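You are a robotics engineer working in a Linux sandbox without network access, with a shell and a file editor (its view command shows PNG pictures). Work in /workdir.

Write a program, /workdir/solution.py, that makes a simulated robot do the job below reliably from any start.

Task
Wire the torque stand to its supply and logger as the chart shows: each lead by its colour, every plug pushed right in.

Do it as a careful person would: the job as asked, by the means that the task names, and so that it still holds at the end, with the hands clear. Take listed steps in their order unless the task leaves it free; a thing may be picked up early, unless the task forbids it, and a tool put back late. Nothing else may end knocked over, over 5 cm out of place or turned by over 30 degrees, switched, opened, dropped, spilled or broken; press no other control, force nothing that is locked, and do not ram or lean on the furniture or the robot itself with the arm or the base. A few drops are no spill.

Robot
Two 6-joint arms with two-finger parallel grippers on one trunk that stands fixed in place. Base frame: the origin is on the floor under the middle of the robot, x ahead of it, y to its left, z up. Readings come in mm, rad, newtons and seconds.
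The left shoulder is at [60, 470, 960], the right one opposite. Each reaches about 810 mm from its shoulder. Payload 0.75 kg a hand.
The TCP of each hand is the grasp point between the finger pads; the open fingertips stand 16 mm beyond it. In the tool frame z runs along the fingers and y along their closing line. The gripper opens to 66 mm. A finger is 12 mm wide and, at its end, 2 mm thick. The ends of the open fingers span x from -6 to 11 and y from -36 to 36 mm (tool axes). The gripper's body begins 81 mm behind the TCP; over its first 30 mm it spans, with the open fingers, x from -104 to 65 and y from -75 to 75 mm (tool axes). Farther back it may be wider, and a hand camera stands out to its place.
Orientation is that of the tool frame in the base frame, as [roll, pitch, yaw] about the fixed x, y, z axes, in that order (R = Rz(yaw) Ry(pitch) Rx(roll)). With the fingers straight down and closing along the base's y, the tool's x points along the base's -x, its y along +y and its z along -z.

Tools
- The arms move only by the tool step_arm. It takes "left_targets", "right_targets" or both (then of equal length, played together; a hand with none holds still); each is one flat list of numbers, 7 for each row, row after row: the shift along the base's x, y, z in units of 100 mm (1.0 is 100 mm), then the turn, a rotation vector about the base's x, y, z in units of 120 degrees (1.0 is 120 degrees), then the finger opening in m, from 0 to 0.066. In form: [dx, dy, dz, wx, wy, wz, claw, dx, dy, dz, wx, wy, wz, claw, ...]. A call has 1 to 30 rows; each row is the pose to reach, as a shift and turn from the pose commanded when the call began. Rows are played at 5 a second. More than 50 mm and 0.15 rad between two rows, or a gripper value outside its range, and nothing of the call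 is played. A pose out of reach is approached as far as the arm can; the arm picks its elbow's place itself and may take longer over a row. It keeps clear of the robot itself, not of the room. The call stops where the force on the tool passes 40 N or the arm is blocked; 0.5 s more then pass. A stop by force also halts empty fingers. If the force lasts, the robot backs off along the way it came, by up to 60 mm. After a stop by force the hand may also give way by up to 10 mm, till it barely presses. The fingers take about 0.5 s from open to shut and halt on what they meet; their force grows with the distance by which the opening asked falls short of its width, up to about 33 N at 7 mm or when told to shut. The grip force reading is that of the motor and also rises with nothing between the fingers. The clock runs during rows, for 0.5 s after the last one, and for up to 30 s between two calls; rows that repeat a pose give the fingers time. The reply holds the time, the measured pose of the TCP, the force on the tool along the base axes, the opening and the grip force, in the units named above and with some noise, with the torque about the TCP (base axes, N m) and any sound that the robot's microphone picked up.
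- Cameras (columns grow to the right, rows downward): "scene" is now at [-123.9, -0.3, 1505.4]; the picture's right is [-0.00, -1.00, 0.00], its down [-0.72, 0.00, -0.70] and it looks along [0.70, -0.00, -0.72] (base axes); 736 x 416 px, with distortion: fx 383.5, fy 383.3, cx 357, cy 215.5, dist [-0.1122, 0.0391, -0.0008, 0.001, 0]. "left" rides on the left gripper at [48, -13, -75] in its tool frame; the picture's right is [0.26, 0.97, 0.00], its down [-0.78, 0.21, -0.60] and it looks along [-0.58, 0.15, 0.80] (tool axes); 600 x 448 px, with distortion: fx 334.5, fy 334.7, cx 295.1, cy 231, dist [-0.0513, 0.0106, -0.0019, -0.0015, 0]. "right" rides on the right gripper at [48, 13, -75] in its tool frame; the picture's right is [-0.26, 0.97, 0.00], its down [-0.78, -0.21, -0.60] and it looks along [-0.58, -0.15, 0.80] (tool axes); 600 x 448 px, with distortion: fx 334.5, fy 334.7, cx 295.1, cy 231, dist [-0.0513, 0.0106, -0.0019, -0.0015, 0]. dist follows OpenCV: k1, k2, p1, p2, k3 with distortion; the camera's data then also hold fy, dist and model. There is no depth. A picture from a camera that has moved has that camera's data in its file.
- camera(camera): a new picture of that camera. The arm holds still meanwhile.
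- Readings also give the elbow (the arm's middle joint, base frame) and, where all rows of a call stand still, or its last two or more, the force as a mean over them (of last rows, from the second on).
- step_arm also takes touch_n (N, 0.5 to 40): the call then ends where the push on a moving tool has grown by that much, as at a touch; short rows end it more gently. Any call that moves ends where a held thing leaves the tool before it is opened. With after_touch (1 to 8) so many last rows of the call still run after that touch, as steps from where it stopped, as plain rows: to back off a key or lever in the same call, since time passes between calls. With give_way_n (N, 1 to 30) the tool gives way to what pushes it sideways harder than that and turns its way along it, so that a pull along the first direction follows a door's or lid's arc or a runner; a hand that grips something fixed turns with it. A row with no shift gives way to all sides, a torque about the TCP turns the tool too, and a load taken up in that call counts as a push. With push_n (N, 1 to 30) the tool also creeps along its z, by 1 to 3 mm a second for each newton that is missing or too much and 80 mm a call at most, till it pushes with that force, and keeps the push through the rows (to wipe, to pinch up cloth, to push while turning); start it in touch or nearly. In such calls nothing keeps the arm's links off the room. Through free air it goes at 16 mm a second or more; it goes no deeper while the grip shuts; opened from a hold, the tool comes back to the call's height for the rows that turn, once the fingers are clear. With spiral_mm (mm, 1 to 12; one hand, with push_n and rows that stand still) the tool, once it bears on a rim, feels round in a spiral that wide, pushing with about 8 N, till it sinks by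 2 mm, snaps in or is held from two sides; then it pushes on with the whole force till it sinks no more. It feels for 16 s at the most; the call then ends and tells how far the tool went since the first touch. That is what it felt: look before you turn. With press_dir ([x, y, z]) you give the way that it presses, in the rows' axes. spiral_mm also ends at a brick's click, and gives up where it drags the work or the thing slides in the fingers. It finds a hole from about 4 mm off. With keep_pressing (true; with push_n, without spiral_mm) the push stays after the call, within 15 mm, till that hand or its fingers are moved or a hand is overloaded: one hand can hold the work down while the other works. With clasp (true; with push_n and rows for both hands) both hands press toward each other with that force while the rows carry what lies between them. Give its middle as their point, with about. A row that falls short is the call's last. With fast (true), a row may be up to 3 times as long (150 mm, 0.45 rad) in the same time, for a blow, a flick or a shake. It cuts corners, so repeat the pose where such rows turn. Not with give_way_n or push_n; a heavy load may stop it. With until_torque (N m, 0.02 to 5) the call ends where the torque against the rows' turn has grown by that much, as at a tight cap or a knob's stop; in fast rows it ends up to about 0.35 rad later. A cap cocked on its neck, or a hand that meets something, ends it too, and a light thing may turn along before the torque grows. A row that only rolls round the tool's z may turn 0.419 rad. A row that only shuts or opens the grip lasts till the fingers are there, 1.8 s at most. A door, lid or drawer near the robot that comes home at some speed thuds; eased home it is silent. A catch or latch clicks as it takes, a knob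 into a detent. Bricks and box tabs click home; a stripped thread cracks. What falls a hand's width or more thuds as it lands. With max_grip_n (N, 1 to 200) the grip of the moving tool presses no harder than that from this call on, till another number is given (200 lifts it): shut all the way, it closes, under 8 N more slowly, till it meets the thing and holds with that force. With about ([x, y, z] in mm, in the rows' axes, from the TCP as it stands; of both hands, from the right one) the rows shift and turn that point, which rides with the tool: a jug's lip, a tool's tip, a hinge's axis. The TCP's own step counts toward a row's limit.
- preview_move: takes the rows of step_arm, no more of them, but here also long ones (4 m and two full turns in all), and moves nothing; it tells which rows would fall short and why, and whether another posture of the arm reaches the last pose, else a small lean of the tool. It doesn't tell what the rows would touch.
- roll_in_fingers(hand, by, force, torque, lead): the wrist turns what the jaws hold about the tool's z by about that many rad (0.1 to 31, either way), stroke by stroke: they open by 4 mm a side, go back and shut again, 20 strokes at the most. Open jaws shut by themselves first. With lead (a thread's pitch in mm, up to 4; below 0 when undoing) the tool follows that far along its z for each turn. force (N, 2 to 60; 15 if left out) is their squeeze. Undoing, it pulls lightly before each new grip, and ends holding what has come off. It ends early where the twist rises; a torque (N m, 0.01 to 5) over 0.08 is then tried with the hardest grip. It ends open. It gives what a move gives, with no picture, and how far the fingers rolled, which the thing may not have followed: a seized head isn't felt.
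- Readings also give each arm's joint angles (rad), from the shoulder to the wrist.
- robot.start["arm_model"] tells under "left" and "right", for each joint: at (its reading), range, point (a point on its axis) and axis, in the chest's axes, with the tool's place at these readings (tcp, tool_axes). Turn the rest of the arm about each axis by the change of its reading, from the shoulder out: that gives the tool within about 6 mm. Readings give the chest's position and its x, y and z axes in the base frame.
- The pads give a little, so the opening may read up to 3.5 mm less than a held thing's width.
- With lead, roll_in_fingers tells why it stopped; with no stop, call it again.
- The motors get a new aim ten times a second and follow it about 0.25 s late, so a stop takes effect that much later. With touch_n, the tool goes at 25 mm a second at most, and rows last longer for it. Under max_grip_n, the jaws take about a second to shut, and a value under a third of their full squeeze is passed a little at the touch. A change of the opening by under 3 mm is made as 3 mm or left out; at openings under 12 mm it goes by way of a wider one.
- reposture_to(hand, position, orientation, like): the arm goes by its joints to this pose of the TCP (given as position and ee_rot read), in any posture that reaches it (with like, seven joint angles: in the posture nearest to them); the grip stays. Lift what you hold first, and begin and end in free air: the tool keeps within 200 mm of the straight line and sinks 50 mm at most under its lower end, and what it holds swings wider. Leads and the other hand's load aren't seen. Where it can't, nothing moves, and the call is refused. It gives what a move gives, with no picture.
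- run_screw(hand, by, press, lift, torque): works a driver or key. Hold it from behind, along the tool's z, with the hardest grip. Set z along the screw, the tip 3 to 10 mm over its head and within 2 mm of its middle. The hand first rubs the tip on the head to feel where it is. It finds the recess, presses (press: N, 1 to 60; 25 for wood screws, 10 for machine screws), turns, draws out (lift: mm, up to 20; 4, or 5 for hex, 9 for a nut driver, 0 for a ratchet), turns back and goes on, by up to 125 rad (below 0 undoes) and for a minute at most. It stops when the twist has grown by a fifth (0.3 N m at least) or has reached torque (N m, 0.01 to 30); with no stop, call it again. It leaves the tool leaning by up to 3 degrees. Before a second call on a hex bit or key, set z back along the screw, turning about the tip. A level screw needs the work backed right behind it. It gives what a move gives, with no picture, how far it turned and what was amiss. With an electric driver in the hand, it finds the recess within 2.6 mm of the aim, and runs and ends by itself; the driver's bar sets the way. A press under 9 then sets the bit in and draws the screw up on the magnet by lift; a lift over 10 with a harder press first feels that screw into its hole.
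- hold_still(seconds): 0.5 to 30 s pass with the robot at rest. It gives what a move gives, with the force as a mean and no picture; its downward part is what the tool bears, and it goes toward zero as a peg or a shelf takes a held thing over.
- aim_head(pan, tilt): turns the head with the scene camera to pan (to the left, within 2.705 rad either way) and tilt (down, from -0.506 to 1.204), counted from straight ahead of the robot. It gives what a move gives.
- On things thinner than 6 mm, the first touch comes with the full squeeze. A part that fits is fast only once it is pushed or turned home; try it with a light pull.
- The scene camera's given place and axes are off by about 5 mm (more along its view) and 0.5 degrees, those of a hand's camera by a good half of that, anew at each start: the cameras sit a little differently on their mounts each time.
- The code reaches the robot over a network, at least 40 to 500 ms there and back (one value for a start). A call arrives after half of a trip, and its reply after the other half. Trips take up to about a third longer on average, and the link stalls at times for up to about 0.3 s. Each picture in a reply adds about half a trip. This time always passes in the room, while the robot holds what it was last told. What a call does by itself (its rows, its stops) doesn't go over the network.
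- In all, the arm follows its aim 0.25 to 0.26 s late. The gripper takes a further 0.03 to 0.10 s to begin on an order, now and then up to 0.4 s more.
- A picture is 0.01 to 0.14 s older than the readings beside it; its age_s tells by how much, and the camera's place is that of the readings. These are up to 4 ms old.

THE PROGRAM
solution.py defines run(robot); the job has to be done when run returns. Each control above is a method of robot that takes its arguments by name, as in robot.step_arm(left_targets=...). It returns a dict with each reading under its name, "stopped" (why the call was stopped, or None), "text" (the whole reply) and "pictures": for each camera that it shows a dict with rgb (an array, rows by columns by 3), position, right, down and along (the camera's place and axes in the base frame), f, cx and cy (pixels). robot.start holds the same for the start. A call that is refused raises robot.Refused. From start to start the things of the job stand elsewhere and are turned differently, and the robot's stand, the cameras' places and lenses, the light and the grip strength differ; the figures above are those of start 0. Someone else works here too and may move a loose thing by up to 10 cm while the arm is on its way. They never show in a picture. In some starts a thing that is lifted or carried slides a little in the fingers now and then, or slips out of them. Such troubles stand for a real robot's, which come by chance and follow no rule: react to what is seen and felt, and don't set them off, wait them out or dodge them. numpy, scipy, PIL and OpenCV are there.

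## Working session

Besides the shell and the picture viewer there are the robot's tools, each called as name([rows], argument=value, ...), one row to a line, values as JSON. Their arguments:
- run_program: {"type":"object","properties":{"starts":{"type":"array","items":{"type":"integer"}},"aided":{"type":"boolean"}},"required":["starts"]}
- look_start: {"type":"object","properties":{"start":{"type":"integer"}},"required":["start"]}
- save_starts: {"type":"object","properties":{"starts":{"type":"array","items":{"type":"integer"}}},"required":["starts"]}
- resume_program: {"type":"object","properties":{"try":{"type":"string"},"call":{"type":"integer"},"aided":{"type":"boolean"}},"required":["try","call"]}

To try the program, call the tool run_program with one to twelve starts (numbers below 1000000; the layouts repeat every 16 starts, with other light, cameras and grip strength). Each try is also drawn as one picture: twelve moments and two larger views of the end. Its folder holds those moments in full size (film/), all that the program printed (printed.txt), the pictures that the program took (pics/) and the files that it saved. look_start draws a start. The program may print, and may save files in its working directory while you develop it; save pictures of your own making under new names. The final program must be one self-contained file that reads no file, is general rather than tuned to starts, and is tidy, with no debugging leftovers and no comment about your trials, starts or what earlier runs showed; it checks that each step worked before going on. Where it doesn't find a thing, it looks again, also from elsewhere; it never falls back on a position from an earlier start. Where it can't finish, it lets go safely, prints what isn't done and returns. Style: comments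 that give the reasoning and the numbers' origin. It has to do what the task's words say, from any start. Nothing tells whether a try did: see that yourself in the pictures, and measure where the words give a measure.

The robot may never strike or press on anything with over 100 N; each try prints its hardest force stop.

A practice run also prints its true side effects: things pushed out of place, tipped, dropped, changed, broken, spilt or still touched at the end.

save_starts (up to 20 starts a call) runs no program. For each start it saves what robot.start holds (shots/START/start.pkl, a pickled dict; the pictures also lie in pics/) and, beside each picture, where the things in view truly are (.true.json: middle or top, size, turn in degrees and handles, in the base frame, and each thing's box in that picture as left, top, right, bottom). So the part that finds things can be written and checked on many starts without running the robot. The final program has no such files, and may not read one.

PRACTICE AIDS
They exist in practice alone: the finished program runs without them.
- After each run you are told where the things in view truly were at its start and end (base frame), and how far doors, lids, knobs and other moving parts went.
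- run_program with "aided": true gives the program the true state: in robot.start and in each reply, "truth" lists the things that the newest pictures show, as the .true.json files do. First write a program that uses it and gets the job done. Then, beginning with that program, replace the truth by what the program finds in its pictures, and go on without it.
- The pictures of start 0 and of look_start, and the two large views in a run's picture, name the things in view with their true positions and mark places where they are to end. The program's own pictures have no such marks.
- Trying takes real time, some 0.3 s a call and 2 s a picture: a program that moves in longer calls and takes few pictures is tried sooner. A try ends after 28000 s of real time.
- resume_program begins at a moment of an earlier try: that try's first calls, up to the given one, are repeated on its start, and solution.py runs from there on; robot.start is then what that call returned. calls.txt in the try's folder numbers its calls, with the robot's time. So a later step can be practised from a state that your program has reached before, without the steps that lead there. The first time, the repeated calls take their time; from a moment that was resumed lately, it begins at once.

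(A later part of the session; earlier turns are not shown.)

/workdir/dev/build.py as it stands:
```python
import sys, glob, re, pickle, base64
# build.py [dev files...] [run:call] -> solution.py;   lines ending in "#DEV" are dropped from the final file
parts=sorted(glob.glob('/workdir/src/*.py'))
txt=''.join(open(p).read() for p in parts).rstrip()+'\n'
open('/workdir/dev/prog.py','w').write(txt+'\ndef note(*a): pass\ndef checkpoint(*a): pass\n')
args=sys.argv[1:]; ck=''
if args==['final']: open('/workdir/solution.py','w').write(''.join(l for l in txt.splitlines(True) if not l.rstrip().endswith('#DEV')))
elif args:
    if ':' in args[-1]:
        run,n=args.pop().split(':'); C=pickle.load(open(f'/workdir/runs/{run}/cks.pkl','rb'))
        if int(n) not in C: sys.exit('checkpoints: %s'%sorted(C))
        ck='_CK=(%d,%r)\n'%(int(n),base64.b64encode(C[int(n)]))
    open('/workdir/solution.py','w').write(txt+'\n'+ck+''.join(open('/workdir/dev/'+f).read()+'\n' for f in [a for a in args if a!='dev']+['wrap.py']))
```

```bash
cd /workdir; cat src/10_head.py src/30_arm.py src/75_cords.py src/80_plan.py
```

```text
"""Wire the torque stand to its supply and logger.

The arms' readings are degrees off, and a socket is less than a millimetre wider than its pin. So the
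program first calibrates both arms on the lettering of the three panels, and then steers every grasp
and every insertion by what the hand's camera sees. Lengths are in mm, angles in rad, forces in N.
"""
from collections import Counter, namedtuple
from functools import partial
from itertools import product

import cv2
import numpy as np
from scipy.optimize import least_squares
from scipy.sparse import csr_matrix
from scipy.sparse.csgraph import dijkstra, minimum_spanning_tree
from scipy.spatial import cKDTree
from scipy.spatial.distance import cdist
from scipy.spatial.transform import Rotation

# ---------------------------------------------------------------- the things of the job

BENCH_HEIGHT = 740.0        # nominal; the calibration measures it
BENCH_FRONT = 215.0         # from its front edge to the panels
BENCH_SIDE = 645.0          # from either side edge to the stand's middle
SOCKET_HEIGHT = 42.0        # above the bench

# A box's frame stands on the bench under the middle of its panel: x into the box, y left, z up.
# `place` is how far left of the stand it is. `marks` are the centroids of its sockets and letters as
# (right, up from the sockets), surveyed from close pictures to about 0.1 mm.
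Box = namedtuple("Box", "name place half_width height marks")
BOXES = (
    Box("SUPPLY", 260.0, 100.0, 113.0, np.array([
        (-60.0, 0.0), (0.0, 0.0), (60.0, 0.0), (-75.53, 20.06), (-64.89, 19.69), (-55.32, 21.39),
        (-43.21, 19.51), (-15.47, 20.07), (-4.85, 19.7), (4.73, 21.41), (16.86, 19.87), (52.01, 20.04),
        (60.61, 19.99), (68.47, 19.96), (14.24, 52.21), (26.92, 51.9), (62.07, 50.74)])),
    Box("STAND", 0.0, 113.0, 75.0, np.array([
        (-81.0, 0.0), (-27.0, 0.0), (27.0, 0.0), (81.0, 0.0), (-97.08, 20.18), (-88.1, 20.1),
        (-80.28, 21.21), (-72.78, 20.09), (-64.55, 20.39), (-43.74, 20.07), (-35.26, 20.38), (-26.77, 19.77),
        (-18.92, 20.07), (-10.88, 20.08), (7.81, 22.02), (14.96, 21.02), (22.62, 21.3), (30.99, 20.33),
        (38.66, 20.74), (45.58, 21.0), (64.41, 20.05), (72.05, 20.9), (79.93, 20.08), (88.08, 20.09),
        (96.93, 20.12)])),
    Box("LOGGER", -260.0, 100.0, 113.0, np.array([
        (-60.0, 0.0), (0.0, 0.0), (60.0, 0.0), (-72.05, 20.08), (-60.92, 20.08), (-47.5, 19.57),
        (-12.0, 20.1), (-0.81, 20.09), (12.61, 19.92), (48.07, 20.1), (59.27, 20.1), (73.08, 20.03),
        (7.71, 50.76), (22.37, 52.33), (36.39, 52.16), (50.73, 52.15), (63.59, 52.31), (76.94, 52.79)])),
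)
BOX_DEPTH = 150.0

# Each socket as its box and its number among that box's marks.
SOCKETS = {
    "SUPPLY OUT 1": (0, 0), "SUPPLY OUT 2": (0, 1), "SUPPLY MON": (0, 2),
    "STAND MOTOR": (1, 0), "STAND BRAKE": (1, 1), "STAND TORQUE": (1, 2), "STAND SPEED": (1, 3),
    "LOGGER CH 1": (2, 0), "LOGGER CH 2": (2, 1), "LOGGER CH 3": (2, 2),
}

CHART = {
    "red": ("SUPPLY OUT 1", "STAND MOTOR"),
    "blue": ("SUPPLY OUT 2", "STAND BRAKE"),
    "black": ("SUPPLY MON", "LOGGER CH 1"),
    "yellow": ("STAND SPEED", "LOGGER CH 2"),
    "white": ("STAND TORQUE", "LOGGER CH 3"),
}


class Trouble(Exception):
    """A step did not work out; the job goes on from a fresh look."""


# ---------------------------------------------------------------- the arms

OPEN = 0.066                # finger openings, in m as the robot takes them
SHUT = 0.0

# Friction holds a joint until its command is this far past it: the first row for moving backward, the second
# for moving forward. At the shoulder both grow with the weight's lever, in mm. Fitted to the readings of free moves.
SLACK = np.array([[-2.6, -12.9, -12.4, -2.5, -3.2, -2.0], [2.6, 5.4, 2.0, 1.5, 2.8, 3.0]]) / 1000
SLACK_BY_LEVER = np.outer([-95.0, -28.6], np.eye(6)[1]) / 1e6
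STIFFNESS = np.array([150, 310, 390, 70, 165, 70]) * 1000.0         # N mm per rad beyond that, from pushes on a panel


class Arm:
    """One arm, steered by its joints. Its `grip` frame has the tool's axes and lies between the fingertips' ends."""

    def __init__(self, robot, hand):
        self.robot, self.hand = robot, hand
        self.side = 1 if hand == "left" else -1
        self.chain = Chain(robot.start, hand)
        self.claw = OPEN
        self.load = None            # the pose of a held plug in the grip frame
        self.sounds = ""
        self.take_in(robot.start)
        self.command = self.read_pose
        self.slack_error = np.zeros((2, 6))         # learnt from this arm's own moves
        self.given_mount = self.read_pose.inverse() @ View(robot.start["pictures"][hand]).pose
        # What the calibration finds: the joints' zero errors, the camera's place and the fingertips' place.
        self.zero = np.zeros(6)
        self.mount = self.given_mount
        self.tips = Pose((4.0, 0.0, 16.0))

    def take_in(self, reply):
        hand = self.hand
        self.reply = reply
        self.read_pose = Pose(reply[hand + "_position"], Rotation.from_euler("xyz", reply[hand + "_ee_rot"]).as_matrix())
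        # The pose is given more finely than the joint angles, so these are worked out from it.
        coarse = np.array(reply[hand + "_joint angles"])[Chain.USED]
        fine = self.chain.solve(self.read_pose, coarse)
        self.q = fine if fine is not None and np.abs(fine - coarse).max() < 0.03 else coarse
        self.width = reply[hand + "_width"]
        self.sounds += reply.get("heard", "")
        self.force = np.array(reply.get(hand + "_mean force", reply[hand + "_ft_force"]), float)

    def grip(self, q=None):
        return self.chain.pose((self.q if q is None else q) + self.zero) @ self.tips

    def joints_for(self, grip, near=None):
        """The joint readings at which the fingertips truly have this pose, or None."""
        tool = grip @ self.tips.inverse()
        q = self.chain.posture(tool) if near is None else self.chain.solve(tool, near + self.zero)
        return None if q is None or self.chain.room(q - self.zero) < 0 else q - self.zero

    def joints_beside(self, q, shift):
        """A posture with the fingertips shifted, or None. A wrist that can't keep the hand's axes keeps its own angles."""
        goal = self.grip(q).shifted(shift)
        if (parallel := self.joints_for(goal, q)) is not None:
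            return parallel
        for _ in range(6):
            q = q + np.r_[np.linalg.solve(self.chain.jacobian(q + self.zero)[1][:3, :3], goal.p - self.grip(q).p), 0, 0, 0]
        return q if norm(goal.p - self.grip(q).p) < 1 and self.chain.room(q) > -0.05 else None

    def look(self):
        """A picture from the hand, with the calibrated pose of its camera."""
        view = View(self.robot.camera(camera=self.hand)["pictures"][self.hand])
        q = self.chain.solve(view.pose @ self.given_mount.inverse(), self.q)
        view.arm, view.width, view.q = self, self.width, self.q if q is None else q
        view.pose = self.chain.pose(view.q + self.zero) @ self.mount
        return view

    def play(self, commands, rest=2, **options):
        """Send joint commands as rows of step_arm; `rest` rows more let the arm settle and average the force."""
        poses = [self.chain.pose(q) for q in commands] or [self.command]
        poses += poses[-1:] * rest
        while poses:
            # A row may be 50 mm and 0.15 rad long, and a call 30 rows.
            batch, last = [], self.command
            while poses and len(batch) < 30:
                shift, rotation = poses[0].p - last.p, turn_vector(poses[0].R @ last.R.T)
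                part = min(1.0, 48 / (norm(shift) + 1e-9), 0.14 / (norm(rotation) + 1e-9))
                last = poses.pop(0) if part == 1 else Pose(last.p + part * shift, turn(part * rotation) @ last.R)
                batch.append(last)
            rows = [np.r_[(pose.p - self.command.p) / 100, turn_vector(pose.R @ self.command.R.T) / np.radians(120),
                          self.claw] for pose in batch]
            targets = [round(float(value), 7) for value in np.concatenate(rows)]
            self.take_in(self.robot.step_arm(**{self.hand + "_targets": targets}, **options))
            if self.reply["stopped"] or "out of reach" in self.reply["text"]:
                # The robot has then put its command where it holds the hand still.
                self.command = self.chain.pose(self.q + self.lead(self.q, 0))
                return False
            self.command = last
        return True

    def lead(self, q, way):
        """How far a command has to lead each joint: `way` is 1 to move it forward, -1 backward and 0 to leave it be."""
        backward, forward = SLACK + SLACK_BY_LEVER * self.chain.lever(q) + self.slack_error
        return (forward + backward + way * (forward - backward)) / 2

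    def move(self, path, learn=True, **options):
        """Go through joint postures. Where the last one is in free air, its error is learnt from."""
        commands, before = [], self.q
        for q in path:
            way = np.clip((q - before) / 0.0007, -1, 1)
            count = int(np.ceil(max(np.abs(q - before).max() / 0.1, 1e-6)))
            commands += [part + self.lead(part, way) for part in np.linspace(before, q, count + 1)[1:]]
            before = q
        began = path[-2] if len(path) > 1 else self.q
        if not self.play(commands, **options):
            raise Trouble(f"the {self.hand} arm was stopped: {self.reply['stopped'] or 'out of reach'}")
        if learn:
            # A joint that has moved freely rests at the edge of its slack, which shows where that edge is.
            error, moved = path[-1] - self.q, (np.abs(way) == 1) & ((self.q - began) * way > 0.002)
            self.slack_error += 0.1 * np.clip(error, -0.008, 0.008) * moved * [way < 0, way > 0]
            self.slack_error = np.clip(self.slack_error, -0.008, 0.008)
            # The rows are relative, so the robot's command may also have drifted from the one reckoned with here.
            self.command = self.chain.pose(commands[-1] - 0.2 * error)

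    def line(self, goal, start=None, step=20.0):
        """The postures along a straight line to a pose of the grip."""
        q = self.q if start is None else start
        here = self.grip(q)
        rotation = turn_vector(goal.R @ here.R.T)
        count = int(np.ceil(max(norm(goal.p - here.p) / step, norm(rotation) / 0.15, 1e-6)))
        path = []
        for part in np.arange(1, count + 1) / count:
            q = self.joints_for(Pose(here.p + part * (goal.p - here.p), turn(part * rotation) @ here.R), q)
            if q is None:
                raise Trouble(f"the {self.hand} arm does not reach")
            path.append(q)
        return path

    def slide(self, goal, learn=True):
        self.move(self.line(goal), learn)

    def feel(self, goal):
        """Slide slowly, and stop at a touch; tells how far short of the goal the hand is then."""
        try:
            self.move(self.line(goal, step=3.0), learn=False, touch_n=14)
        except Trouble:
            pass
        return norm(self.grip().p - goal.p)

    def press(self, goal, point, force):
        """Hold the grip at a pose while a point that rides with it pushes on something with a force.

        The joints are springs of unlike strength, so a command that simply lies beyond the thing also
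        pushes it down. Each joint is therefore wound up by just the torque that this force needs, and by
        the slack in the way that it will move when the thing yields.
        """
        q = self.line(goal)[-1]
        tool, J = self.chain.jacobian(q + self.zero)
        torques = J.T @ np.r_[force, np.cross(point - tool.p, force)]
        way = np.clip(np.linalg.solve(J, np.r_[force / norm(force), 0, 0, 0]) / 0.0003, -1, 1)
        return self.play([q + torques / STIFFNESS + self.lead(q, way)])

    def relax(self):
        """Put each command in the middle of its slack: the hand then stays put when it lets go."""
        self.play([self.q + self.lead(self.q, 0)])

    def set_claw(self, opening):
        self.claw = opening
        self.play([], rest=4)

    @property
    def parking(self):
        """A posture out to the side and up, clear of the bench and of the head's view."""
        return self.chain.posture(Pose((250, 480 * self.side, 1080), hand_axes(0.0)))

    def settle_command(self):
        """At the parking place: name a pose outright, so that the robot's command is known exactly."""
        q = self.parking
        pose = self.chain.pose(q)
        self.take_in(self.robot.reposture_to(
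            hand=self.hand, position=pose.p.tolist(), orientation=Rotation.from_matrix(pose.R).as_euler("xyz").tolist(),
            like=np.insert(q, 2, 0).tolist()))
        self.command = pose



# ---------------------------------------------------------------- seeing cords


def cord_likenesses(view):
    """For each lead an image that is over 1 where the head sees it.

    A cord is under two pixels wide, and the camera smears its hue more than its brightness, so the two are judged apart.
    """
    r, g, b = np.moveaxis(np.float32(against_mat(view)[1]), -1, 0)
    bluer, redder = b - g, r - g
    grey = np.abs(bluer - 0.5 * redder) < 0.17
    return {"blue": (bluer - 0.5 * redder) / 0.25, "red": (redder - 1.7 * np.abs(bluer)) / 0.33, "yellow": -bluer / 0.22,
            "white": grey * b / 0.4, "black": grey * (redder > 0.1) * -g / 0.25}


def cord_from_head(view, colour, row):
    """The places on the bench where the head sees a lead, and the lengths of the short steps between them."""
    images = cord_likenesses(view)
    places = row(np.c_[STRIP, np.full(len(STRIP), CORD_RADIUS)])[STRIP[:, 0] > 8 - BENCH_FRONT]
    places = places[view.sample(view.project(places), images[colour]) > 1][::2]
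    if len(places) < 10:
        raise Trouble(f"the {colour} lead is not to be seen")
    lengths = cdist(places, places)
    # A longer step is only taken where the cord may be hidden: under another lead, or beyond the bench's edge.
    a, b = np.nonzero((lengths < 32) | ((minimum_spanning_tree(lengths).toarray() > 0) & (lengths < 140)))
    middles = (places[a] + places[b]) / 2
    good = ((lengths[a, b] < 14) | (view.sample(view.project(middles), np.max(list(images.values()), 0)) > 0.8)
            | (row.inverse()(middles)[:, 0] < 20 - BENCH_FRONT))
    steps = csr_matrix((lengths[a, b][good], (a[good], b[good])), shape=lengths.shape)
    return places, steps.maximum(steps.T)


def along_cord(places, steps, *starts):
    """How far each place is along the cord from the nearest of some starts; -1 where there is no way."""
    lengths = dijkstra(steps, indices=cKDTree(places[:, :2]).query([start[:2] for start in starts])[1]).min(0)
    return np.where(np.isfinite(lengths), lengths, -1.0)


def cord_spot(middle, direction, bench):
    """The pose of a plug whose grip would be at this place of a cord."""
    return flat_pose(*middle[:2], bench + BODY_WIDTH / 2, np.arctan2(direction[1], direction[0])) @ Pose(GRIP_AT * X)


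def spot_among(places, aim, reach, toward, bench):
    """The spot on a cord that is seen at some places, from those within reach of one of them."""
    near = places[np.linalg.norm(places - aim, axis=1) < reach, :2]
    direction = np.linalg.svd(near - near.mean(0), full_matrices=False)[2][0]
    return cord_spot(near.mean(0), direction if direction @ toward[:2] > 0 else -direction, bench)


def cord_from_hand(view, colour, spot, bench):
    """A spot on a cord near where the head saw it, and clear of the other leads."""
    aim = spot(-GRIP_AT * X)[:2]
    places = grid(*[np.arange(-45, 46, 1.0)] * 2) + aim
    pixels = view.project(np.c_[places, np.full(len(places), bench + CORD_RADIUS)])
    seen = {which: view.sample(pixels, near_likeness(view, which)) > 0.6 for which in CHART}
    own = seen.pop(colour)
    if own.sum() < 40:
        raise Trouble(f"no {colour} cord where one was seen")
    space = cKDTree(places[np.any(list(seen.values()), 0) & ~own]).query(places[own])[0]
    best = places[own][(np.linalg.norm(places[own] - aim, axis=1) - 3 * np.minimum(space, 12)).argmin()]
    return spot_among(places[own], best, 11, spot.R[:, 0], bench)


# ---------------------------------------------------------------- choosing grasps

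GRIP_AT = 13.0              # the fingers take the body this far behind its front face
WIDE = 0.027                # an opening that lets the camera see the plug, and clears a neighbour 38 mm away
NARROW = 0.021              # 4 mm to spare on each side, and no room for a cord
SLIT = 0.015                # 5 mm to spare on each side of a cord
HOVER = 65.0                # the first look at a plug is from this far back along the fingers
STAND_OFF = 45.0            # with its pin this far from the panel, a held plug shows against the mat


class Grasp(namedtuple("Grasp", "tilt roll skew backward")):
    """How the hand leans and turns as it takes a lying plug. Unless backward, the pin points away from the camera."""

    def on(self, plug, opening=BODY_WIDTH):
        """The grip's pose, with the lowest corner of the fingertips 0.5 mm over the bench."""
        tilt, roll = self.tilt, self.roll
        corner = 5 * abs(np.sin(tilt)) * np.cos(roll) + (opening / 2 + 1.6) * abs(np.sin(roll))
        depth = (BODY_WIDTH / 2 - 0.5 - corner) / (np.cos(tilt) * np.cos(roll))
        axes = turn(Z * (self.skew + np.pi * self.backward)) @ hand_axes(tilt, roll)
        return plug @ Pose((-GRIP_AT, 0, 0), axes) @ Pose((0, 0, depth))

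    @property
    def load(self):
        """The plug's pose in the grip frame. The shutting fingers turn and roll it until it lies flat between them."""
        return self._replace(roll=0.0, skew=0.0).on(Pose()).inverse()

    @property
    def cost(self):
        return 4 * self.roll ** 2 + abs(self.roll) + 1.5 * abs(self.skew) + abs(self.tilt - 0.38) + 0.2 * self.backward


def grasps_of(*choices):
    return sorted((Grasp(*choice) for choice in product(*choices)), key=lambda grasp: grasp.cost)


# To plug in, the hand has to lean back from the panel by 0.28 at least. To shift a plug, any lean will do.
ROLLS, SKEWS = (0.0, 0.15, -0.15, 0.3, -0.3), (0.0, 0.2, -0.2, 0.4, -0.4)
PLUGGING_GRASPS = grasps_of((0.3, 0.38, 0.48), ROLLS, SKEWS, [False])
SHIFTING_GRASPS = grasps_of((0.38, 0.15, -0.1, 0.58), ROLLS + (0.45, -0.45), (0.0, 0.4, -0.4), (False, True))
# A cord is so low that only upright fingers get far enough down its sides.
CORD_GRASPS = sorted(grasps_of((0.0, 0.15, -0.15, 0.3, -0.3, 0.45), ROLLS[:3], (0.0, 0.4, -0.4), (False, True)),
                     key=lambda grasp: abs(grasp.tilt) + 2.5 * abs(grasp.roll) + abs(grasp.skew) + 0.1 * grasp.backward)


def ease(arm, grips, room, opening, but=None):
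    """How far the arm stays from its joints' limits through these poses; None where it can't take them."""
    points, q, least = hand_points(opening), None, np.inf
    if any(room.clearance(grip(points), but) < 3 for grip in grips):
        return None
    for grip in grips:
        q = arm.joints_for(grip, q)
        if q is None:
            return None
        least = min(least, arm.chain.room(q))
    return least


def can_take(arm, grip, room):
    grips = [grip @ Pose((0, 0, -back)) for back in (0, HOVER / 2, HOVER)]
    return (ease(arm, grips, room, WIDE * 1000) or 0) > 0.04


def best_grasp(arm, plug, grasps, room):
    return next((grasp for grasp in grasps if can_take(arm, grasp.on(plug), room)), None)


def cord_grip(arm, spot, route, room, like=None):
    """The best grip on a cord from which the arm can go a route, or None. Each step of the route moves the first pose."""
    for grasp in CORD_GRASPS:
        grip = grasp.on(spot, 2 * CORD_RADIUS)
        if like is None or grip.R[:, 0] @ like.R[:, 0] > 0:
            if can_take(arm, grip, room) and (ease(arm, [move @ grip for move in [Pose()] + route], room, WIDE * 1000) or 0) > 0.04:
                return grip
    return None


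def pin_at(socket, depth, colour, roll):
    """The pose of a plug whose pin is this deep in a socket."""
    return socket @ Pose((depth - PINS[colour][0], 0, 0), turn(X * roll))


def roll_to_plug(arm, load, colour, name, room):
    """The turn about the pin with which the arm most easily puts a held plug into a socket, or None."""
    scores = {}
    for roll in (0.0, 0.2, -0.2, 0.4, -0.4):
        grips = [pin_at(room.socket(name), depth, colour, roll) @ load.inverse()
                 for depth in (PINS[colour][0], -STAND_OFF / 2, -STAND_OFF)]
        spare = ease(arm, grips, room, BODY_WIDTH, but=name)
        if spare is not None and spare > 0.04:
            scores[roll] = min(spare, 0.25) - 0.2 * abs(roll)
    return max(scores, key=scores.get, default=None)


def clutter(view, points, hidden=()):
    """The share of some places (the last but one axis) that don't look like bare mat; `hidden` pieces are passed over."""
    busy = np.float32(1 - greenness(cv2.GaussianBlur(view.rgb, (0, 0), 0.8)))
    for piece in hidden:
        hull = np.int32(cv2.convexHull(np.float32(view.project(piece))))
        cv2.fillConvexPoly(busy, hull, 0.0)
        cv2.polylines(busy, [hull], True, 0.0, 7)
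    return np.nan_to_num(view.sample(view.project(points), busy), nan=0.3).mean(-1)
```

```bash
cd /workdir; cat dev/heads.py dev/sm.sh; grep -n "" runs/032_start79/out.txt | grep -E "==|again|lay|^[0-9]+:\[[0-9]+\] +(blue|red|black|white|yellow)" | head -80
```

```text
import sys; from ck import *
# heads.py cols run [run...] : the head's pictures, drawn as seen from above
cols=int(sys.argv[1]); ims=[]
for a in sys.argv[2:]:
    run,*rg=a.split(':'); R=Run(run); lo,hi=map(int,rg[0].split('-')) if rg else (0,9999)
    for i in R.cams:
        if R.L[i][1]['camera']=='scene' and i>=R.C[0] and lo<=i<=hi:
            job,v=R.at(i); s=2.9; xs=np.arange(130,-250,-s); ys=np.arange(660,-660,-s)
            P=np.stack([*np.meshgrid(xs,ys,indexing='ij'),np.full((len(xs),len(ys)),5.)],-1)
            im=np.clip(np.nan_to_num(v.sample(v.project(job.room.row(P))))[...,::-1]*1.2,0,255).astype(np.uint8).copy()
            cv2.putText(im,f'{run[4:]} {i}',(3,14),0,.5,(0,255,255),1); ims.append(im)
sheet(ims,cols)
#!/bin/bash
# sm.sh RUNNUMBER [starts]: short story of each try
r=$1; shift; ds=$(ls -d /workdir/runs/${r}_start*); [ $# -gt 0 ] && ds=$(for s in $@; do echo /workdir/runs/${r}_start$s; done)
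for d in $ds; do python3 - $d <<'P'
import sys,re
d=sys.argv[1]; o=d.split('/')[-1]+':'
for l in open(d+'/out.txt'):
    w=l.split()
    if len(w)<2: continue
    if w[1]=='==': o+='\n  '+w[0]+' '+' '.join(w[2:]).replace('[ ','[').replace(' 6.5]',']').replace('. ',' ').replace('.00','') if w[2]=='fetch' else ' %s^%s'%(w[0],w[3][:3]) if w[2]=='lay' else ' %s%s%s'%(w[0],w[2][:3],w[3][0].upper())
    elif 'snap' in l: o+='+'
    elif w[1]=='MISS': o+='m'
    elif w[1]=='rest': o+='~'
    elif 'SLID' in l: o+='s'
    elif w[1]=='STOPPED' and 'as much as was asked' not in l: o+=' STOP'+w[0]
    elif w[1]=='PRINT': o+=' «'+' '.join(w[2:]).replace('; looking again','').replace('; the commanded pose is now the measured one','')+'»'
    elif w[1]=='Traceback': o+=' CRASH'
    elif w[1]=='seat' and float(w[-2])>2.8: o+=' gap'+w[0]+w[-2]
print(o)
P
done
3:[62] == lay red left [-23. 440.   2.] 255.07 -27.57 62.58 5
5:[79] == lay white right [-205. -444.    2.] 248.58 29.26 -99.84 5
7:[94] == lay blue left [-35. 378.   2.] 258.23 7.73 83.26 5
9:[109] == lay yellow right [ -87. -286.    2.] 239.52 6.84 -92.84 5
11:[124]   black [-99.  54.] 90 LOGGER CH 1 0.53 right 0
12:[124]   black [-137.   50.] 96 SUPPLY MON 0.61 left 0
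13:[124] == black right LOGGER CH 1 [-99.   54.    6.5] 90.00
42:[164]   black [-139.   50.] 78 SUPPLY MON 0.53 left 0
43:[164] == black left SUPPLY MON [-139.    50.     6.5] 78.00
75:[207]   blue [-85. 346.] -90 STAND BRAKE 0.63 left 0
76:[207]   blue [-85. 346.] -90 SUPPLY OUT 2 0.50 left 0
77:[207] == blue left STAND BRAKE [-85.  346.    6.5] -90.00
106:[247] == fetch blue left [-191.   42.    2.] 14.14 [-106.     41.64    2.  ]
108:[265] == fetch blue left [-165.   46.    2.] 40.07 [-122.81  -27.79    2.  ]
110:[272] PRINT the fingers missed the blue cord or caught more than it; looking again
111:[280] == fetch blue left [-135.   40.    2.] 70.07 [-92.19 113.43   2.  ]
113:[287] PRINT the fingers missed the blue cord or caught more than it; looking again
114:[295] == fetch blue left [-191.   38.    2.] 14.14 [-106.     37.64    2.  ]
116:[313] == fetch blue left [-163.   42.    2.] 42.76 [-120.19  115.43    2.  ]
118:[320] PRINT the fingers missed the blue cord or caught more than it; looking again
119:[328] == fetch blue left [-137.   38.    2.] 68.13 [-94.19 111.43   2.  ]
121:[335] PRINT the fingers missed the blue cord or caught more than it; looking again
122:[343] == fetch blue left [-199.   38.    2.] 10.00 [-125.21   80.19    2.  ]
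124:[361]   yellow [ -85. -368.] 90 LOGGER CH 2 0.50 right 0
125:[361]   yellow [-149. -360.] 84 STAND SPEED 0.60 right 0
126:[361] == yellow right STAND SPEED [-149.  -360.     6.5] 84.00
155:[402]   yellow [ -53. -352.] -48 LOGGER CH 2 0.60 right 0
156:[402] == yellow right LOGGER CH 2 [ -53.  -352.     6.5] -48.00
188:[446]   red [-53. 484.] -132 STAND MOTOR 0.60 left 0
189:[446]   red [  5. 440.] -144 SUPPLY OUT 1 0.47 left 0
190:[446] == red left STAND MOTOR [-53.  484.    6.5] -132.00
223:[490]   red [ 15. 404.] 48 SUPPLY OUT 1 1.87 left 0
224:[490] == red left SUPPLY OUT 1 [ 15.  404.    6.5] 48.00
232:[510]   red [-95. 354.] 60 SUPPLY OUT 1 0.47 left 0
233:[510] == red left SUPPLY OUT 1 [-95.  354.    6.5] 60.00
263:[551] == lay white right [ 139. -614.    2.] 245.96 57.79 -51.73 5
265:[566]   white [ -77. -362.] 84 LOGGER CH 3 0.48 right 0
266:[566]   white [-137. -358.] 84 STAND TORQUE 0.63 right 0
267:[566] == white right STAND TORQUE [-137.  -358.     6.5] 84.00
297:[607]   white [ -51. -346.] -54 LOGGER CH 3 0.72 right 0
298:[607] == white right LOGGER CH 3 [ -51.  -346.     6.5] -54.00
329:[650] == fetch blue left [-193.   72.    2.] 12.00 [-108.     71.64    2.  ]
331:[668] == fetch blue left [-165.   72.    2.] 40.07 [-122.81   -1.79    2.  ]
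333:[675] PRINT the fingers missed the blue cord or caught more than it; looking again
334:[683] == fetch blue left [-139.   66.    2.] 66.27 [-96.81  -7.79   2.  ]
336:[690] PRINT the fingers missed the blue cord or caught more than it; looking again
337:[698] == fetch blue left [-199.   66.    2.] 10.00 [-114.     65.64    2.  ]
339:[716] == fetch blue left [-135.   70.    2.] 70.26 [-92.81  -3.79   2.  ]
341:[723] PRINT the fingers missed the blue cord or caught more than it; looking again
342:[731] == fetch blue left [-199.   68.    2.] 10.00 [-114.     67.64    2.  ]
344:[748] == fetch blue left [-167.   76.    2.] 38.47 [-93.57  33.19   2.  ]
346:[765] == fetch blue left [-163.   48.    2.] 40.20 [-120.19  121.43    2.  ]
348:[772] PRINT the fingers missed the blue cord or caught more than it; looking again
349:[780] == fetch blue left [-159.   50.    2.] 46.07 [-116.19  123.43    2.  ]
351:[787] PRINT the fingers missed the blue cord or caught more than it; looking again
352:[795] == fetch blue left [-159.   50.    2.] 46.17 [-116.19  123.43    2.  ]
354:[802] PRINT the fingers missed the blue cord or caught more than it; looking again
355:[810] == fetch blue left [-195.   50.    2.] 10.77 [-110.     49.64    2.  ]
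357:[828] == fetch blue left [-135.   50.    2.] 70.00 [-92.19 123.43   2.  ]
359:[835] PRINT the fingers missed the blue cord or caught more than it; looking again
360:[843] == fetch blue left [-161.   50.    2.] 44.07 [-118.81  -23.79    2.  ]
362:[850] PRINT the fingers missed the blue cord or caught more than it; looking again
363:[858] == fetch blue left [-195.   54.    2.] 10.77 [-110.     53.64    2.  ]
365:[876] == fetch blue left [-187.   60.    2.] 18.44 [-102.     59.64    2.  ]
367:[883] PRINT the fingers missed the blue cord or caught more than it; looking again
368:[891] == fetch blue left [-139.   56.    2.] 66.14 [-96.81 -17.79   2.  ]
370:[898] PRINT the fingers missed the blue cord or caught more than it; looking again
```

```bash
cd /workdir; python3 dev/build.py >/dev/null; sed 's/s=2.9/s=float(__import__("os").environ.get("S",2.9))/' -i dev/heads.py; S=1.6 PYTHONPATH=$PYTHONPATH:dev python3 dev/heads.py 2 032_start79:60-270; ls solution.py; head -c 300 solution.py
```

```text
solution.py
"""Wire the torque stand to its supply and logger.

The arms' readings are degrees off, and a socket is less than a millimetre wider than its pin. So the
program first calibrates both arms on the lettering of the three panels, and then steers every grasp
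and every insertion by what the hand's camera
```

View /workdir/tmp/a.png

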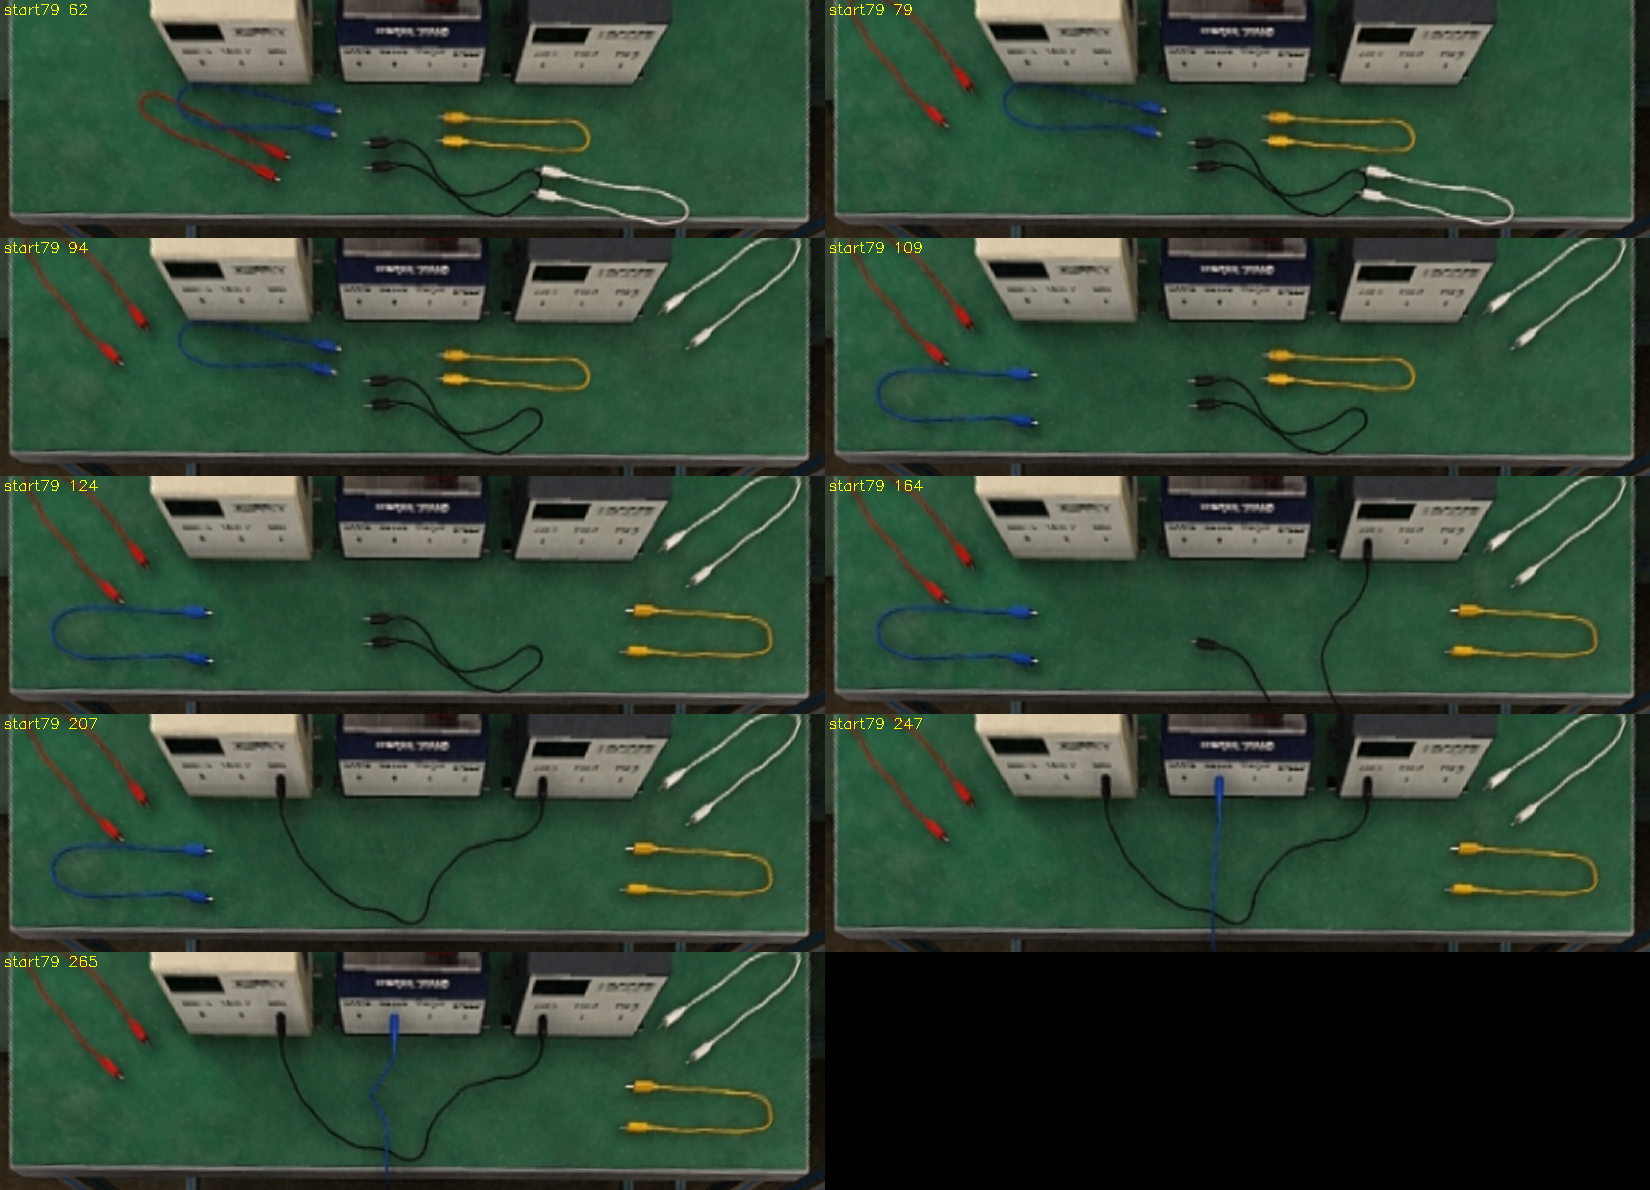

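```bash
cd /workdir; cat src/70_plugs.py; cat dev/ck.py
```

```text
# ---------------------------------------------------------------- seeing plugs

# A plug's frame lies in the middle of its body's front face, with x along the pin. The body is an
# octagon, and a cone leads from it to the cord. The sizes were fitted to close pictures.
BODY_WIDTH, BODY_LENGTH, PLUG_LENGTH = 13.0, 27.0, 39.5
CONE_RADII = (4.4, 2.8)
CORD_RADIUS = 2.0
PINS = {"red": (10.0, 2.0), "blue": (10.0, 2.0),              # length and radius
        "black": (14.0, 1.3), "yellow": (14.0, 1.3), "white": (14.0, 1.3)}


def prism(sides, *rings):
    """The corners of a body of rings (x, radius) round the x axis, with a flat side down."""
    angles = (np.arange(sides) + 0.5) * 2 * np.pi / sides
    return np.array([(x, radius * np.sin(a), radius * np.cos(a)) for x, radius in rings for a in angles])


def plug_pieces(colour):
    """Body, cone, pin and the first stretch of cord."""
    corner, (length, radius) = BODY_WIDTH / 2 / np.cos(np.pi / 8), PINS[colour]
    thinner = 0.3 * (colour == "black")         # as it looks against the mat
    return [prism(8, (0, corner), (-BODY_LENGTH, corner - thinner)),
            prism(24, (-BODY_LENGTH, CONE_RADII[0] - thinner), (-PLUG_LENGTH, CONE_RADII[1] - thinner)),
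            prism(16, (0, radius), (length - 1, radius), (length, radius - 1)),
            prism(12, (-PLUG_LENGTH, CORD_RADIUS + 0.2), (-PLUG_LENGTH - 12, CORD_RADIUS + 1))]


def finger_pieces(opening):
    """The last 36 mm of the left and the right finger in the grip frame, as fitted to their outlines."""
    finger = np.array([(-5, 0, 0), (5, 0, 0), (-5, 1.64, 0), (5, 1.64, 0),
                       (-17, 3.27, -36), (-17, 3.67, -36), (12.4, 3.67, -36), (12.4, 17.1, -36)])
    return [(finger + Y * opening / 2) * [1, side, 1] for side in (1, -1)]


def ramp(value, low, high):
    return np.clip((value - low) / (high - low), 0, 1)


def greenness(rgb):
    """How much a colour looks like the bench's mat, from 0 to 1."""
    r, g, b = np.moveaxis(rgb + 4, -1, 0)
    return ramp(g / r, 1.15, 1.35) * ramp(g / b, 1.03, 1.15)


def likeness(rgb, colour, mat):
    """How much each pixel looks like a plug of this colour, from 0 to 1; `mat` is the mat's brightness."""
    r, g, b = np.moveaxis(rgb + 6, -1, 0)
    top, least = np.maximum(np.maximum(r, g), b), np.minimum(np.minimum(r, g), b)
    if colour == "red":
        return ramp(r / np.maximum(g, b), 1.3, 2.0)
    if colour == "blue":
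        return ramp(b / r, 1.4, 2.0) * ramp(b / g, 1.05, 1.35)
    if colour == "yellow":
        return ramp(g / b, 1.6, 2.3) * ramp(r / g, 0.8, 1.0) * ramp(g / r, 0.5, 0.65)
    if colour == "white":
        return ramp(least / top, 0.6, 0.75) * ramp(top / mat, 0.6, 0.9)
    return (1 - greenness(rgb)) * ramp(least / top, 0.45, 0.6) * (1 - ramp(top / mat, 0.6, 0.9))


def mat_brightness(view):
    green = view.rgb[::4, ::4][greenness(view.rgb[::4, ::4]) > 0.9]
    return float(np.percentile(green[:, 1], 65)) if len(green) > 50 else 110.0


def inside(pixels, corners, margin):
    """Which pixels lie within `margin` of the convex hull of some corners."""
    hull = cv2.convexHull(np.float32(corners))
    return np.array([cv2.pointPolygonTest(hull, (float(x), float(y)), True) > -margin for x, y in pixels], bool)


def outline(view, pieces, used, covers=(), gap=2.0):
    """Points along the joint outline of convex pieces.

    Gives each point as weights of all the pieces' corners, and its outward normal in the picture.
    `covers` are further pieces that may hide the outline.
    """
    corners = [view.project(piece) for piece in list(pieces) + list(covers)]
    first = np.cumsum([0] + [len(piece) for piece in pieces])
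    weights, normals = [], []
    for k in used:
        a = cv2.convexHull(np.float32(corners[k]), returnPoints=False).ravel()
        b = np.roll(a, -1)
        edges = corners[k][b] - corners[k][a]
        lengths = np.linalg.norm(edges, axis=1) + 1e-9
        ends = np.cumsum(lengths)
        along = np.arange(gap / 2, ends[-1], gap)
        edge = np.searchsorted(ends, along)
        part = 1 - (ends[edge] - along) / lengths[edge]
        pixels = corners[k][a[edge]] + part[:, None] * edges[edge]
        free = np.ones(len(along), bool)
        for m, other in enumerate(corners):
            if m != k:
                free &= ~inside(pixels, other, 2.0)
        weight = np.zeros((len(along), first[-1]))
        weight[np.arange(len(along)), first[k] + a[edge]] = 1 - part
        weight[np.arange(len(along)), first[k] + b[edge]] = part
        normal = edges[edge, ::-1] * [1, -1] / lengths[edge, None]
        normal *= np.sign(((pixels - corners[k].mean(0)) * normal).sum(1))[:, None]
        weights.append(weight[free])
        normals.append(normal[free])
    return np.vstack(weights), np.vstack(normals)


def find_edges(view, pixels, normals, reach, belongs):
    """Where along each normal a thing ends, to a fraction of a pixel; nan where no such edge shows.

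    `belongs` tells of colours how much they look like the thing.
    """
    if not len(pixels):
        return np.zeros(0)
    steps = np.arange(-reach - 3, reach + 3.01, 0.5)
    profile = view.sample(pixels[:, None] + steps[:, None] * normals[:, None])
    windows = np.lib.stride_tricks.sliding_window_view(np.nan_to_num(profile), 13, axis=1)
    own, beyond = windows[..., :3].mean(-1), windows[..., -3:].mean(-1)
    # The best place is where the thing's colour ends and the colour changes fastest.
    drop = belongs(own) - belongs(beyond)
    change = np.linalg.norm(windows[..., 4] - windows[..., 8], axis=-1)
    best = (ramp(drop, 0.2, 0.6) * change * (1 - 0.3 * (steps[6:-6] / reach) ** 2)).argmax(1)
    pick = np.arange(len(pixels)), best
    contrast = own[pick] - beyond[pick]
    # A blurred edge mixes two colours: summing the thing's share over the window tells where it lies.
    share = np.einsum("ncs,nc->ns", windows[pick] - beyond[pick][..., None], contrast)
    share /= (contrast ** 2).sum(1)[:, None] + 1e-6
    offset = (share[:, 2:-2].sum(1) - 4.5) / 2
    good = ((drop[pick] > 0.35) & (np.linalg.norm(contrast, axis=1) > 14) & (np.abs(offset) < 1)
            & np.isfinite(profile).all((1, 2)))
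    return np.where(good, steps[6:-6][best] + offset, np.nan)


Fit = namedtuple("Fit", "pose share")


def fit_outline(view, pieces, used, belongs, pose, spread, covers, reaches, keep_range):
    """Refine a pose until the pieces' outline lies on the picture's edges.

    `spread` is how far the pose may be off, as three shifts and three turns in its own axes. The outline
    tells the distance only by its size, and dark things look thin; `keep_range` leaves the distance as it is.
    Gives the pose and the share of the outline that was found there.
    """
    corners, spread, values = np.vstack(pieces), np.array(spread, float), np.zeros(6)
    middle = pieces[0].mean(0)
    ray = middle - pose.inverse()(view.pose.p)
    farther = np.r_[ray, np.cross(middle, ray)] / norm(ray) * spread
    prior = np.eye(6) + keep_range * np.outer(farther, farther) / 0.1 ** 2
    for reach in reaches:
        now = pose @ nudge(values * spread)
        weights, normals = outline(view, [now(piece) for piece in pieces], used, covers)
        points = weights @ corners
        pixels = view.project(now(points))
        found = find_edges(view, pixels, normals, reach, belongs)
        ok = np.isfinite(found)
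        if ok.sum() < 12:
            return Fit(pose, 0.0)
        edges = pixels[ok] + found[ok, None] * normals[ok]

        def misses(values):
            return ((view.project((pose @ nudge(values * spread))(points[ok])) - edges) * normals[ok]).sum(1)

        for _ in range(6):
            miss = misses(values)
            J = np.array([(misses(values + step) - miss) / 1e-3 for step in np.eye(6) * 1e-3]).T
            # Neighbouring points err alike, so each counts as if it were a pixel off; far ones count less.
            weight = 1 / (1 + (miss / (0.25 * reach)) ** 2)
            values = values - np.linalg.solve((J.T * weight) @ J + prior, (J.T * weight) @ miss + prior @ values)
    share = np.sum(np.abs(misses(values)) < 0.8) / len(pixels)
    return Fit(pose @ nudge(values * spread), float(share))


def fingers_in(view):
    return [view.arm.grip(view.q)(piece) for piece in finger_pieces(view.width)]


def fit_plug(view, colour, pose, spread, held=False, reaches=(8, 4, 2, 1.5), keep_range=False):
    mat = mat_brightness(view)

    def plastic(rgb):
        return likeness(rgb, colour, mat)

    # Of a held plug, only the finger on the camera's side hides a part.
    covers = fingers_in(view)
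    if held:
        covers = [covers[int(view.arm.mount.p[1] < 0)]]
    # The pin mirrors its surroundings, so only body and cone are fitted.
    return fit_outline(view, plug_pieces(colour), (0, 1), plastic, pose, spread, covers, reaches, keep_range)


# What speaks for a plug at a place, as (x, y, weight) in its frame: its colour on body, cone and cord,
# and none of it beside and ahead. Seen at a slant the body looks wider, hence the room round it.
PLUG_PATTERN = np.array(
    [(x, y, 1 / 12) for x in (-3, -10, -17, -24) for y in (-4, 0, 4)] + [(x, 0, 0.1) for x in (-33, -40, -48)]
    + [(x, side * y, -0.09) for x, y in ((-3, 12), (-13, 12), (-24, 12), (-38, 8), (-48, 8)) for side in (1, -1)]
    + [(x, y, -0.1) for x, y in ((10, 5), (10, -5), (14, 0), (21, 0), (27, 0))])

# How each colour differs from the mat in the head's pictures, in units of the mat's green.
FAR_COLOURS = {"red": (1.6, -0.6, -0.35), "blue": (0.0, 0.05, 1.4), "yellow": (2.2, 1.35, -0.15), "white": (1.9, 1.45, 1.7)}

Sighting = namedtuple("Sighting", "pose score")


def against_mat(view):
    """The mat's colour round each pixel, and how the pixel differs from that in units of its green; nan off the mat."""
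    green = np.float32(greenness(view.rgb) > 0.9)
    cover = cv2.GaussianBlur(green, (0, 0), 7)[..., None] + 1e-4
    mat = cv2.GaussianBlur(view.rgb * green[..., None], (0, 0), 7) / cover + 1
    return mat, np.where(cover > 0.15, (view.rgb - mat) / mat[..., 1:2], np.nan)


def far_likeness(view, colour):
    """The share of a plug's colour in each pixel, and of a pin's glint. From the head both mix with the mat."""
    mat, change = against_mat(view)
    shares, agreements = {}, {}
    for which, difference in FAR_COLOURS.items():
        wanted = np.minimum(difference, np.maximum(235 - mat, 20) / mat[..., 1:2])      # bright things saturate
        size = np.linalg.norm(wanted, axis=2)
        shares[which] = (change * wanted).sum(2) / size ** 2
        agreements[which] = shares[which] * size / (np.linalg.norm(change, axis=2) + 1e-3)
    best = np.max(list(agreements.values()), 0)
    if colour == "black":
        # A thin cord or a shadow is dark too, but keeps some of the mat's green.
        lost = 1 - (view.rgb[..., 1] - view.rgb[..., 0]) / np.maximum(mat[..., 1] - mat[..., 0], 1)
        share = (ramp(lost, 0.35, 0.9) * ramp(-change[..., 1], 0.1, 0.3) * (1 - ramp(change[..., 0], 0.15, 0.35))
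                 * (1 - ramp(agreements["blue"], 0.0, 0.3)))
    else:
        share = np.clip(shares[colour], 0, 1.1) * ramp(best, 0.8, 0.93) * (agreements[colour] == best)
    glint = ramp(np.minimum(change[..., 0], change[..., 2] + 0.1), 0.05, 0.5)
    return np.float32(share), np.float32(glint)


def search_plugs(view, chance, places, height, glint=None):
    """The likeliest plugs at some places on a level plane, best first. `chance` is the picture's likeness."""
    places = np.c_[places, np.full(len(places), height)]
    likely = view.sample(view.project(places), chance) > 0.45
    places = places[likely][::1 + likely.sum() // 2500]
    if not len(places):
        return []

    def seen(image, spots, yaw, unknown):
        spots = np.c_[np.add(spots, [BODY_LENGTH / 2, 0]), np.zeros(len(spots))] @ turn(Z * yaw).T
        return np.nan_to_num(view.sample(view.project(places[:, None] + spots), image), nan=unknown)

    yaws = np.radians(np.arange(-180, 180, 6))
    scores = np.array([seen(chance, PLUG_PATTERN[:, :2], yaw, 0.4) @ PLUG_PATTERN[:, 2] for yaw in yaws])
    if glint is not None:
        scores += [0.4 * np.maximum(seen(glint, [(8, 0), (11, 0), (9, 7), (9, -7)], yaw, 0) @ [0.5, 0.5, -0.5, -0.5], 0)
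                   for yaw in yaws]
    score, yaw, found = scores.max(0), yaws[scores.argmax(0)], []
    while len(found) < 5 and score.max() > 0.3:
        i = score.argmax()
        found.append(Sighting(flat_pose(*places[i], yaw[i]) @ Pose((BODY_LENGTH / 2, 0, 0)), float(score[i])))
        score[block_distance(found[-1].pose.inverse()(places), (-40, 0, 0), (5, 0, 0)) < 12] = 0
    return found


# The mat from the bench's front edge to the panels, and what the boxes don't hide from the head at their sides.
STRIP = grid(np.arange(-BENCH_FRONT, 190, 2.0), np.arange(15 - BENCH_SIDE, BENCH_SIDE - 15, 2.0))
STRIP = STRIP[STRIP[:, 0] < np.maximum(-12, 1.2 * (np.abs(STRIP[:, 1]) - 372))]


def plugs_from_head(view, colour, room):
    """The plugs of a colour that lie on the mat."""
    chance, glint = far_likeness(view, colour)
    for name in CHART[colour]:
        if name in room.filled:
            corners = view.project(room.socket(name)(np.vstack(plug_pieces(colour))))
            cv2.fillConvexPoly(chance, np.int32(cv2.convexHull(np.float32(corners)) + 0.5), 0.0)
    places = room.row(np.c_[STRIP, np.zeros(len(STRIP))])
    if colour == "black":
        # The robot's base plate is as dark as this plug, and may hide the bench's edge.
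        eye = view.pose.p
        places = places[eye[0] + (places[:, 0] - eye[0]) * (eye[2] - PLATE_TOP) / (eye[2] - room.bench) > PLATE_FRONT]
    return search_plugs(view, chance, places[:, :2], room.bench + BODY_WIDTH / 2, glint if colour == "black" else None)


def near_likeness(view, colour):
    """A hand picture's likeness to a colour. What the fingers hide is unknown; they go on as a fan out of the picture."""
    chance = np.float32(likeness(view.rgb, colour, mat_brightness(view)))
    for piece in fingers_in(view):
        corners = view.project(piece)
        cv2.fillConvexPoly(chance, np.int32(cv2.convexHull(np.float32(
            np.vstack([corners, 4 * corners[4:] - 3 * corners[:4].mean(0)])))), np.nan)
    return chance


def fit_lying(view, colour, pose, error):
    """Fit a plug on the bench. Black merges with its own shadow, so its outline says nothing of its height."""
    return fit_plug(view, colour, pose, [error, error, 0.6 * error, 0.2, 0.01 if colour == "black" else 0.06, 0.035 * error],
                    reaches=(12, 8, 4, 2, 1.5)[error < 3:], keep_range=colour == "black")


def plug_from_hand(view, colour, near, radius, bench):
    """The pose of the plug nearest to a place, or None if there is none within some distance."""
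    places = grid(*[np.arange(-radius, radius + 1, 1.75)] * 2)
    places = places[np.linalg.norm(places, axis=1) <= radius] + near[:2]
    found = []
    for seen in search_plugs(view, near_likeness(view, colour), places, bench + BODY_WIDTH / 2)[:3]:
        fit = fit_lying(view, colour, seen.pose, 4)
        if seen.score > 0.55 and fit.share > 0.15 and seen.score + fit.share > 1.15:
            found.append(lying(fit.pose, view, bench))
    return min(found, key=lambda plug: norm(body_middle(plug)[:2] - near[:2]), default=None)


def body_middle(plug):
    return plug((-BODY_LENGTH / 2, 0, 0))


def lying(plug, view, bench):
    """A fitted plug, level and at the bench's distance; only one that is clearly higher lies on a cord."""
    middle, height = body_middle(plug), bench + BODY_WIDTH / 2
    if middle[2] < height + 1.8:
        middle = middle + (middle - view.pose.p) * (height - middle[2]) / (middle[2] - view.pose.p[2])
    return flat_pose(*middle, plug.yaw) @ Pose((BODY_LENGTH / 2, 0, 0))
from off import *
import io,zlib,types
def restore(run,n,L):
    C=pickle.load(open(run+'/cks.pkl','rb')); k=max(k for k in C if k<=n); rob=Fake(L[0][2])
    class U(pickle.Unpickler):
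        def persistent_load(s,key): return rob if key=='robot' else None if key=='none' else getattr(prog,key)
    return U(io.BytesIO(zlib.decompress(C[k]))).load(),rob,k
class Run:
    "a run with the job state of its checkpoints"
    def __init__(s,run):
        s.run=run=run if run.startswith('runs') else 'runs/'+run; s.L=load(run); s.C=sorted(pickle.load(open(run+'/cks.pkl','rb')))
        s.cams=[i for i,e in enumerate(s.L) if e[0]=='camera']
    def at(s,i):
        "job, view of the last picture at or before call i"
        L=s.L; i=max(k for k in s.cams if k<=i); job,rob,k=restore(s.run,max(i,s.C[0]),L); h=L[i][1]['camera']
        if h=='scene': v=View(pic(L[i])); v.pose=v.pose@job.head_error; return job,v
        a=job.arms[h=='right']; j=max(k for k in range(i) if 'left_position' in L[k][2]); a.take_in(L[j][2]); rob.e=L[i]
        return job,a.look()
def gam(v,g=0.55):
    w=types.SimpleNamespace(**v.__dict__); w.rgb=255*(v.rgb/255)**g; return w
```

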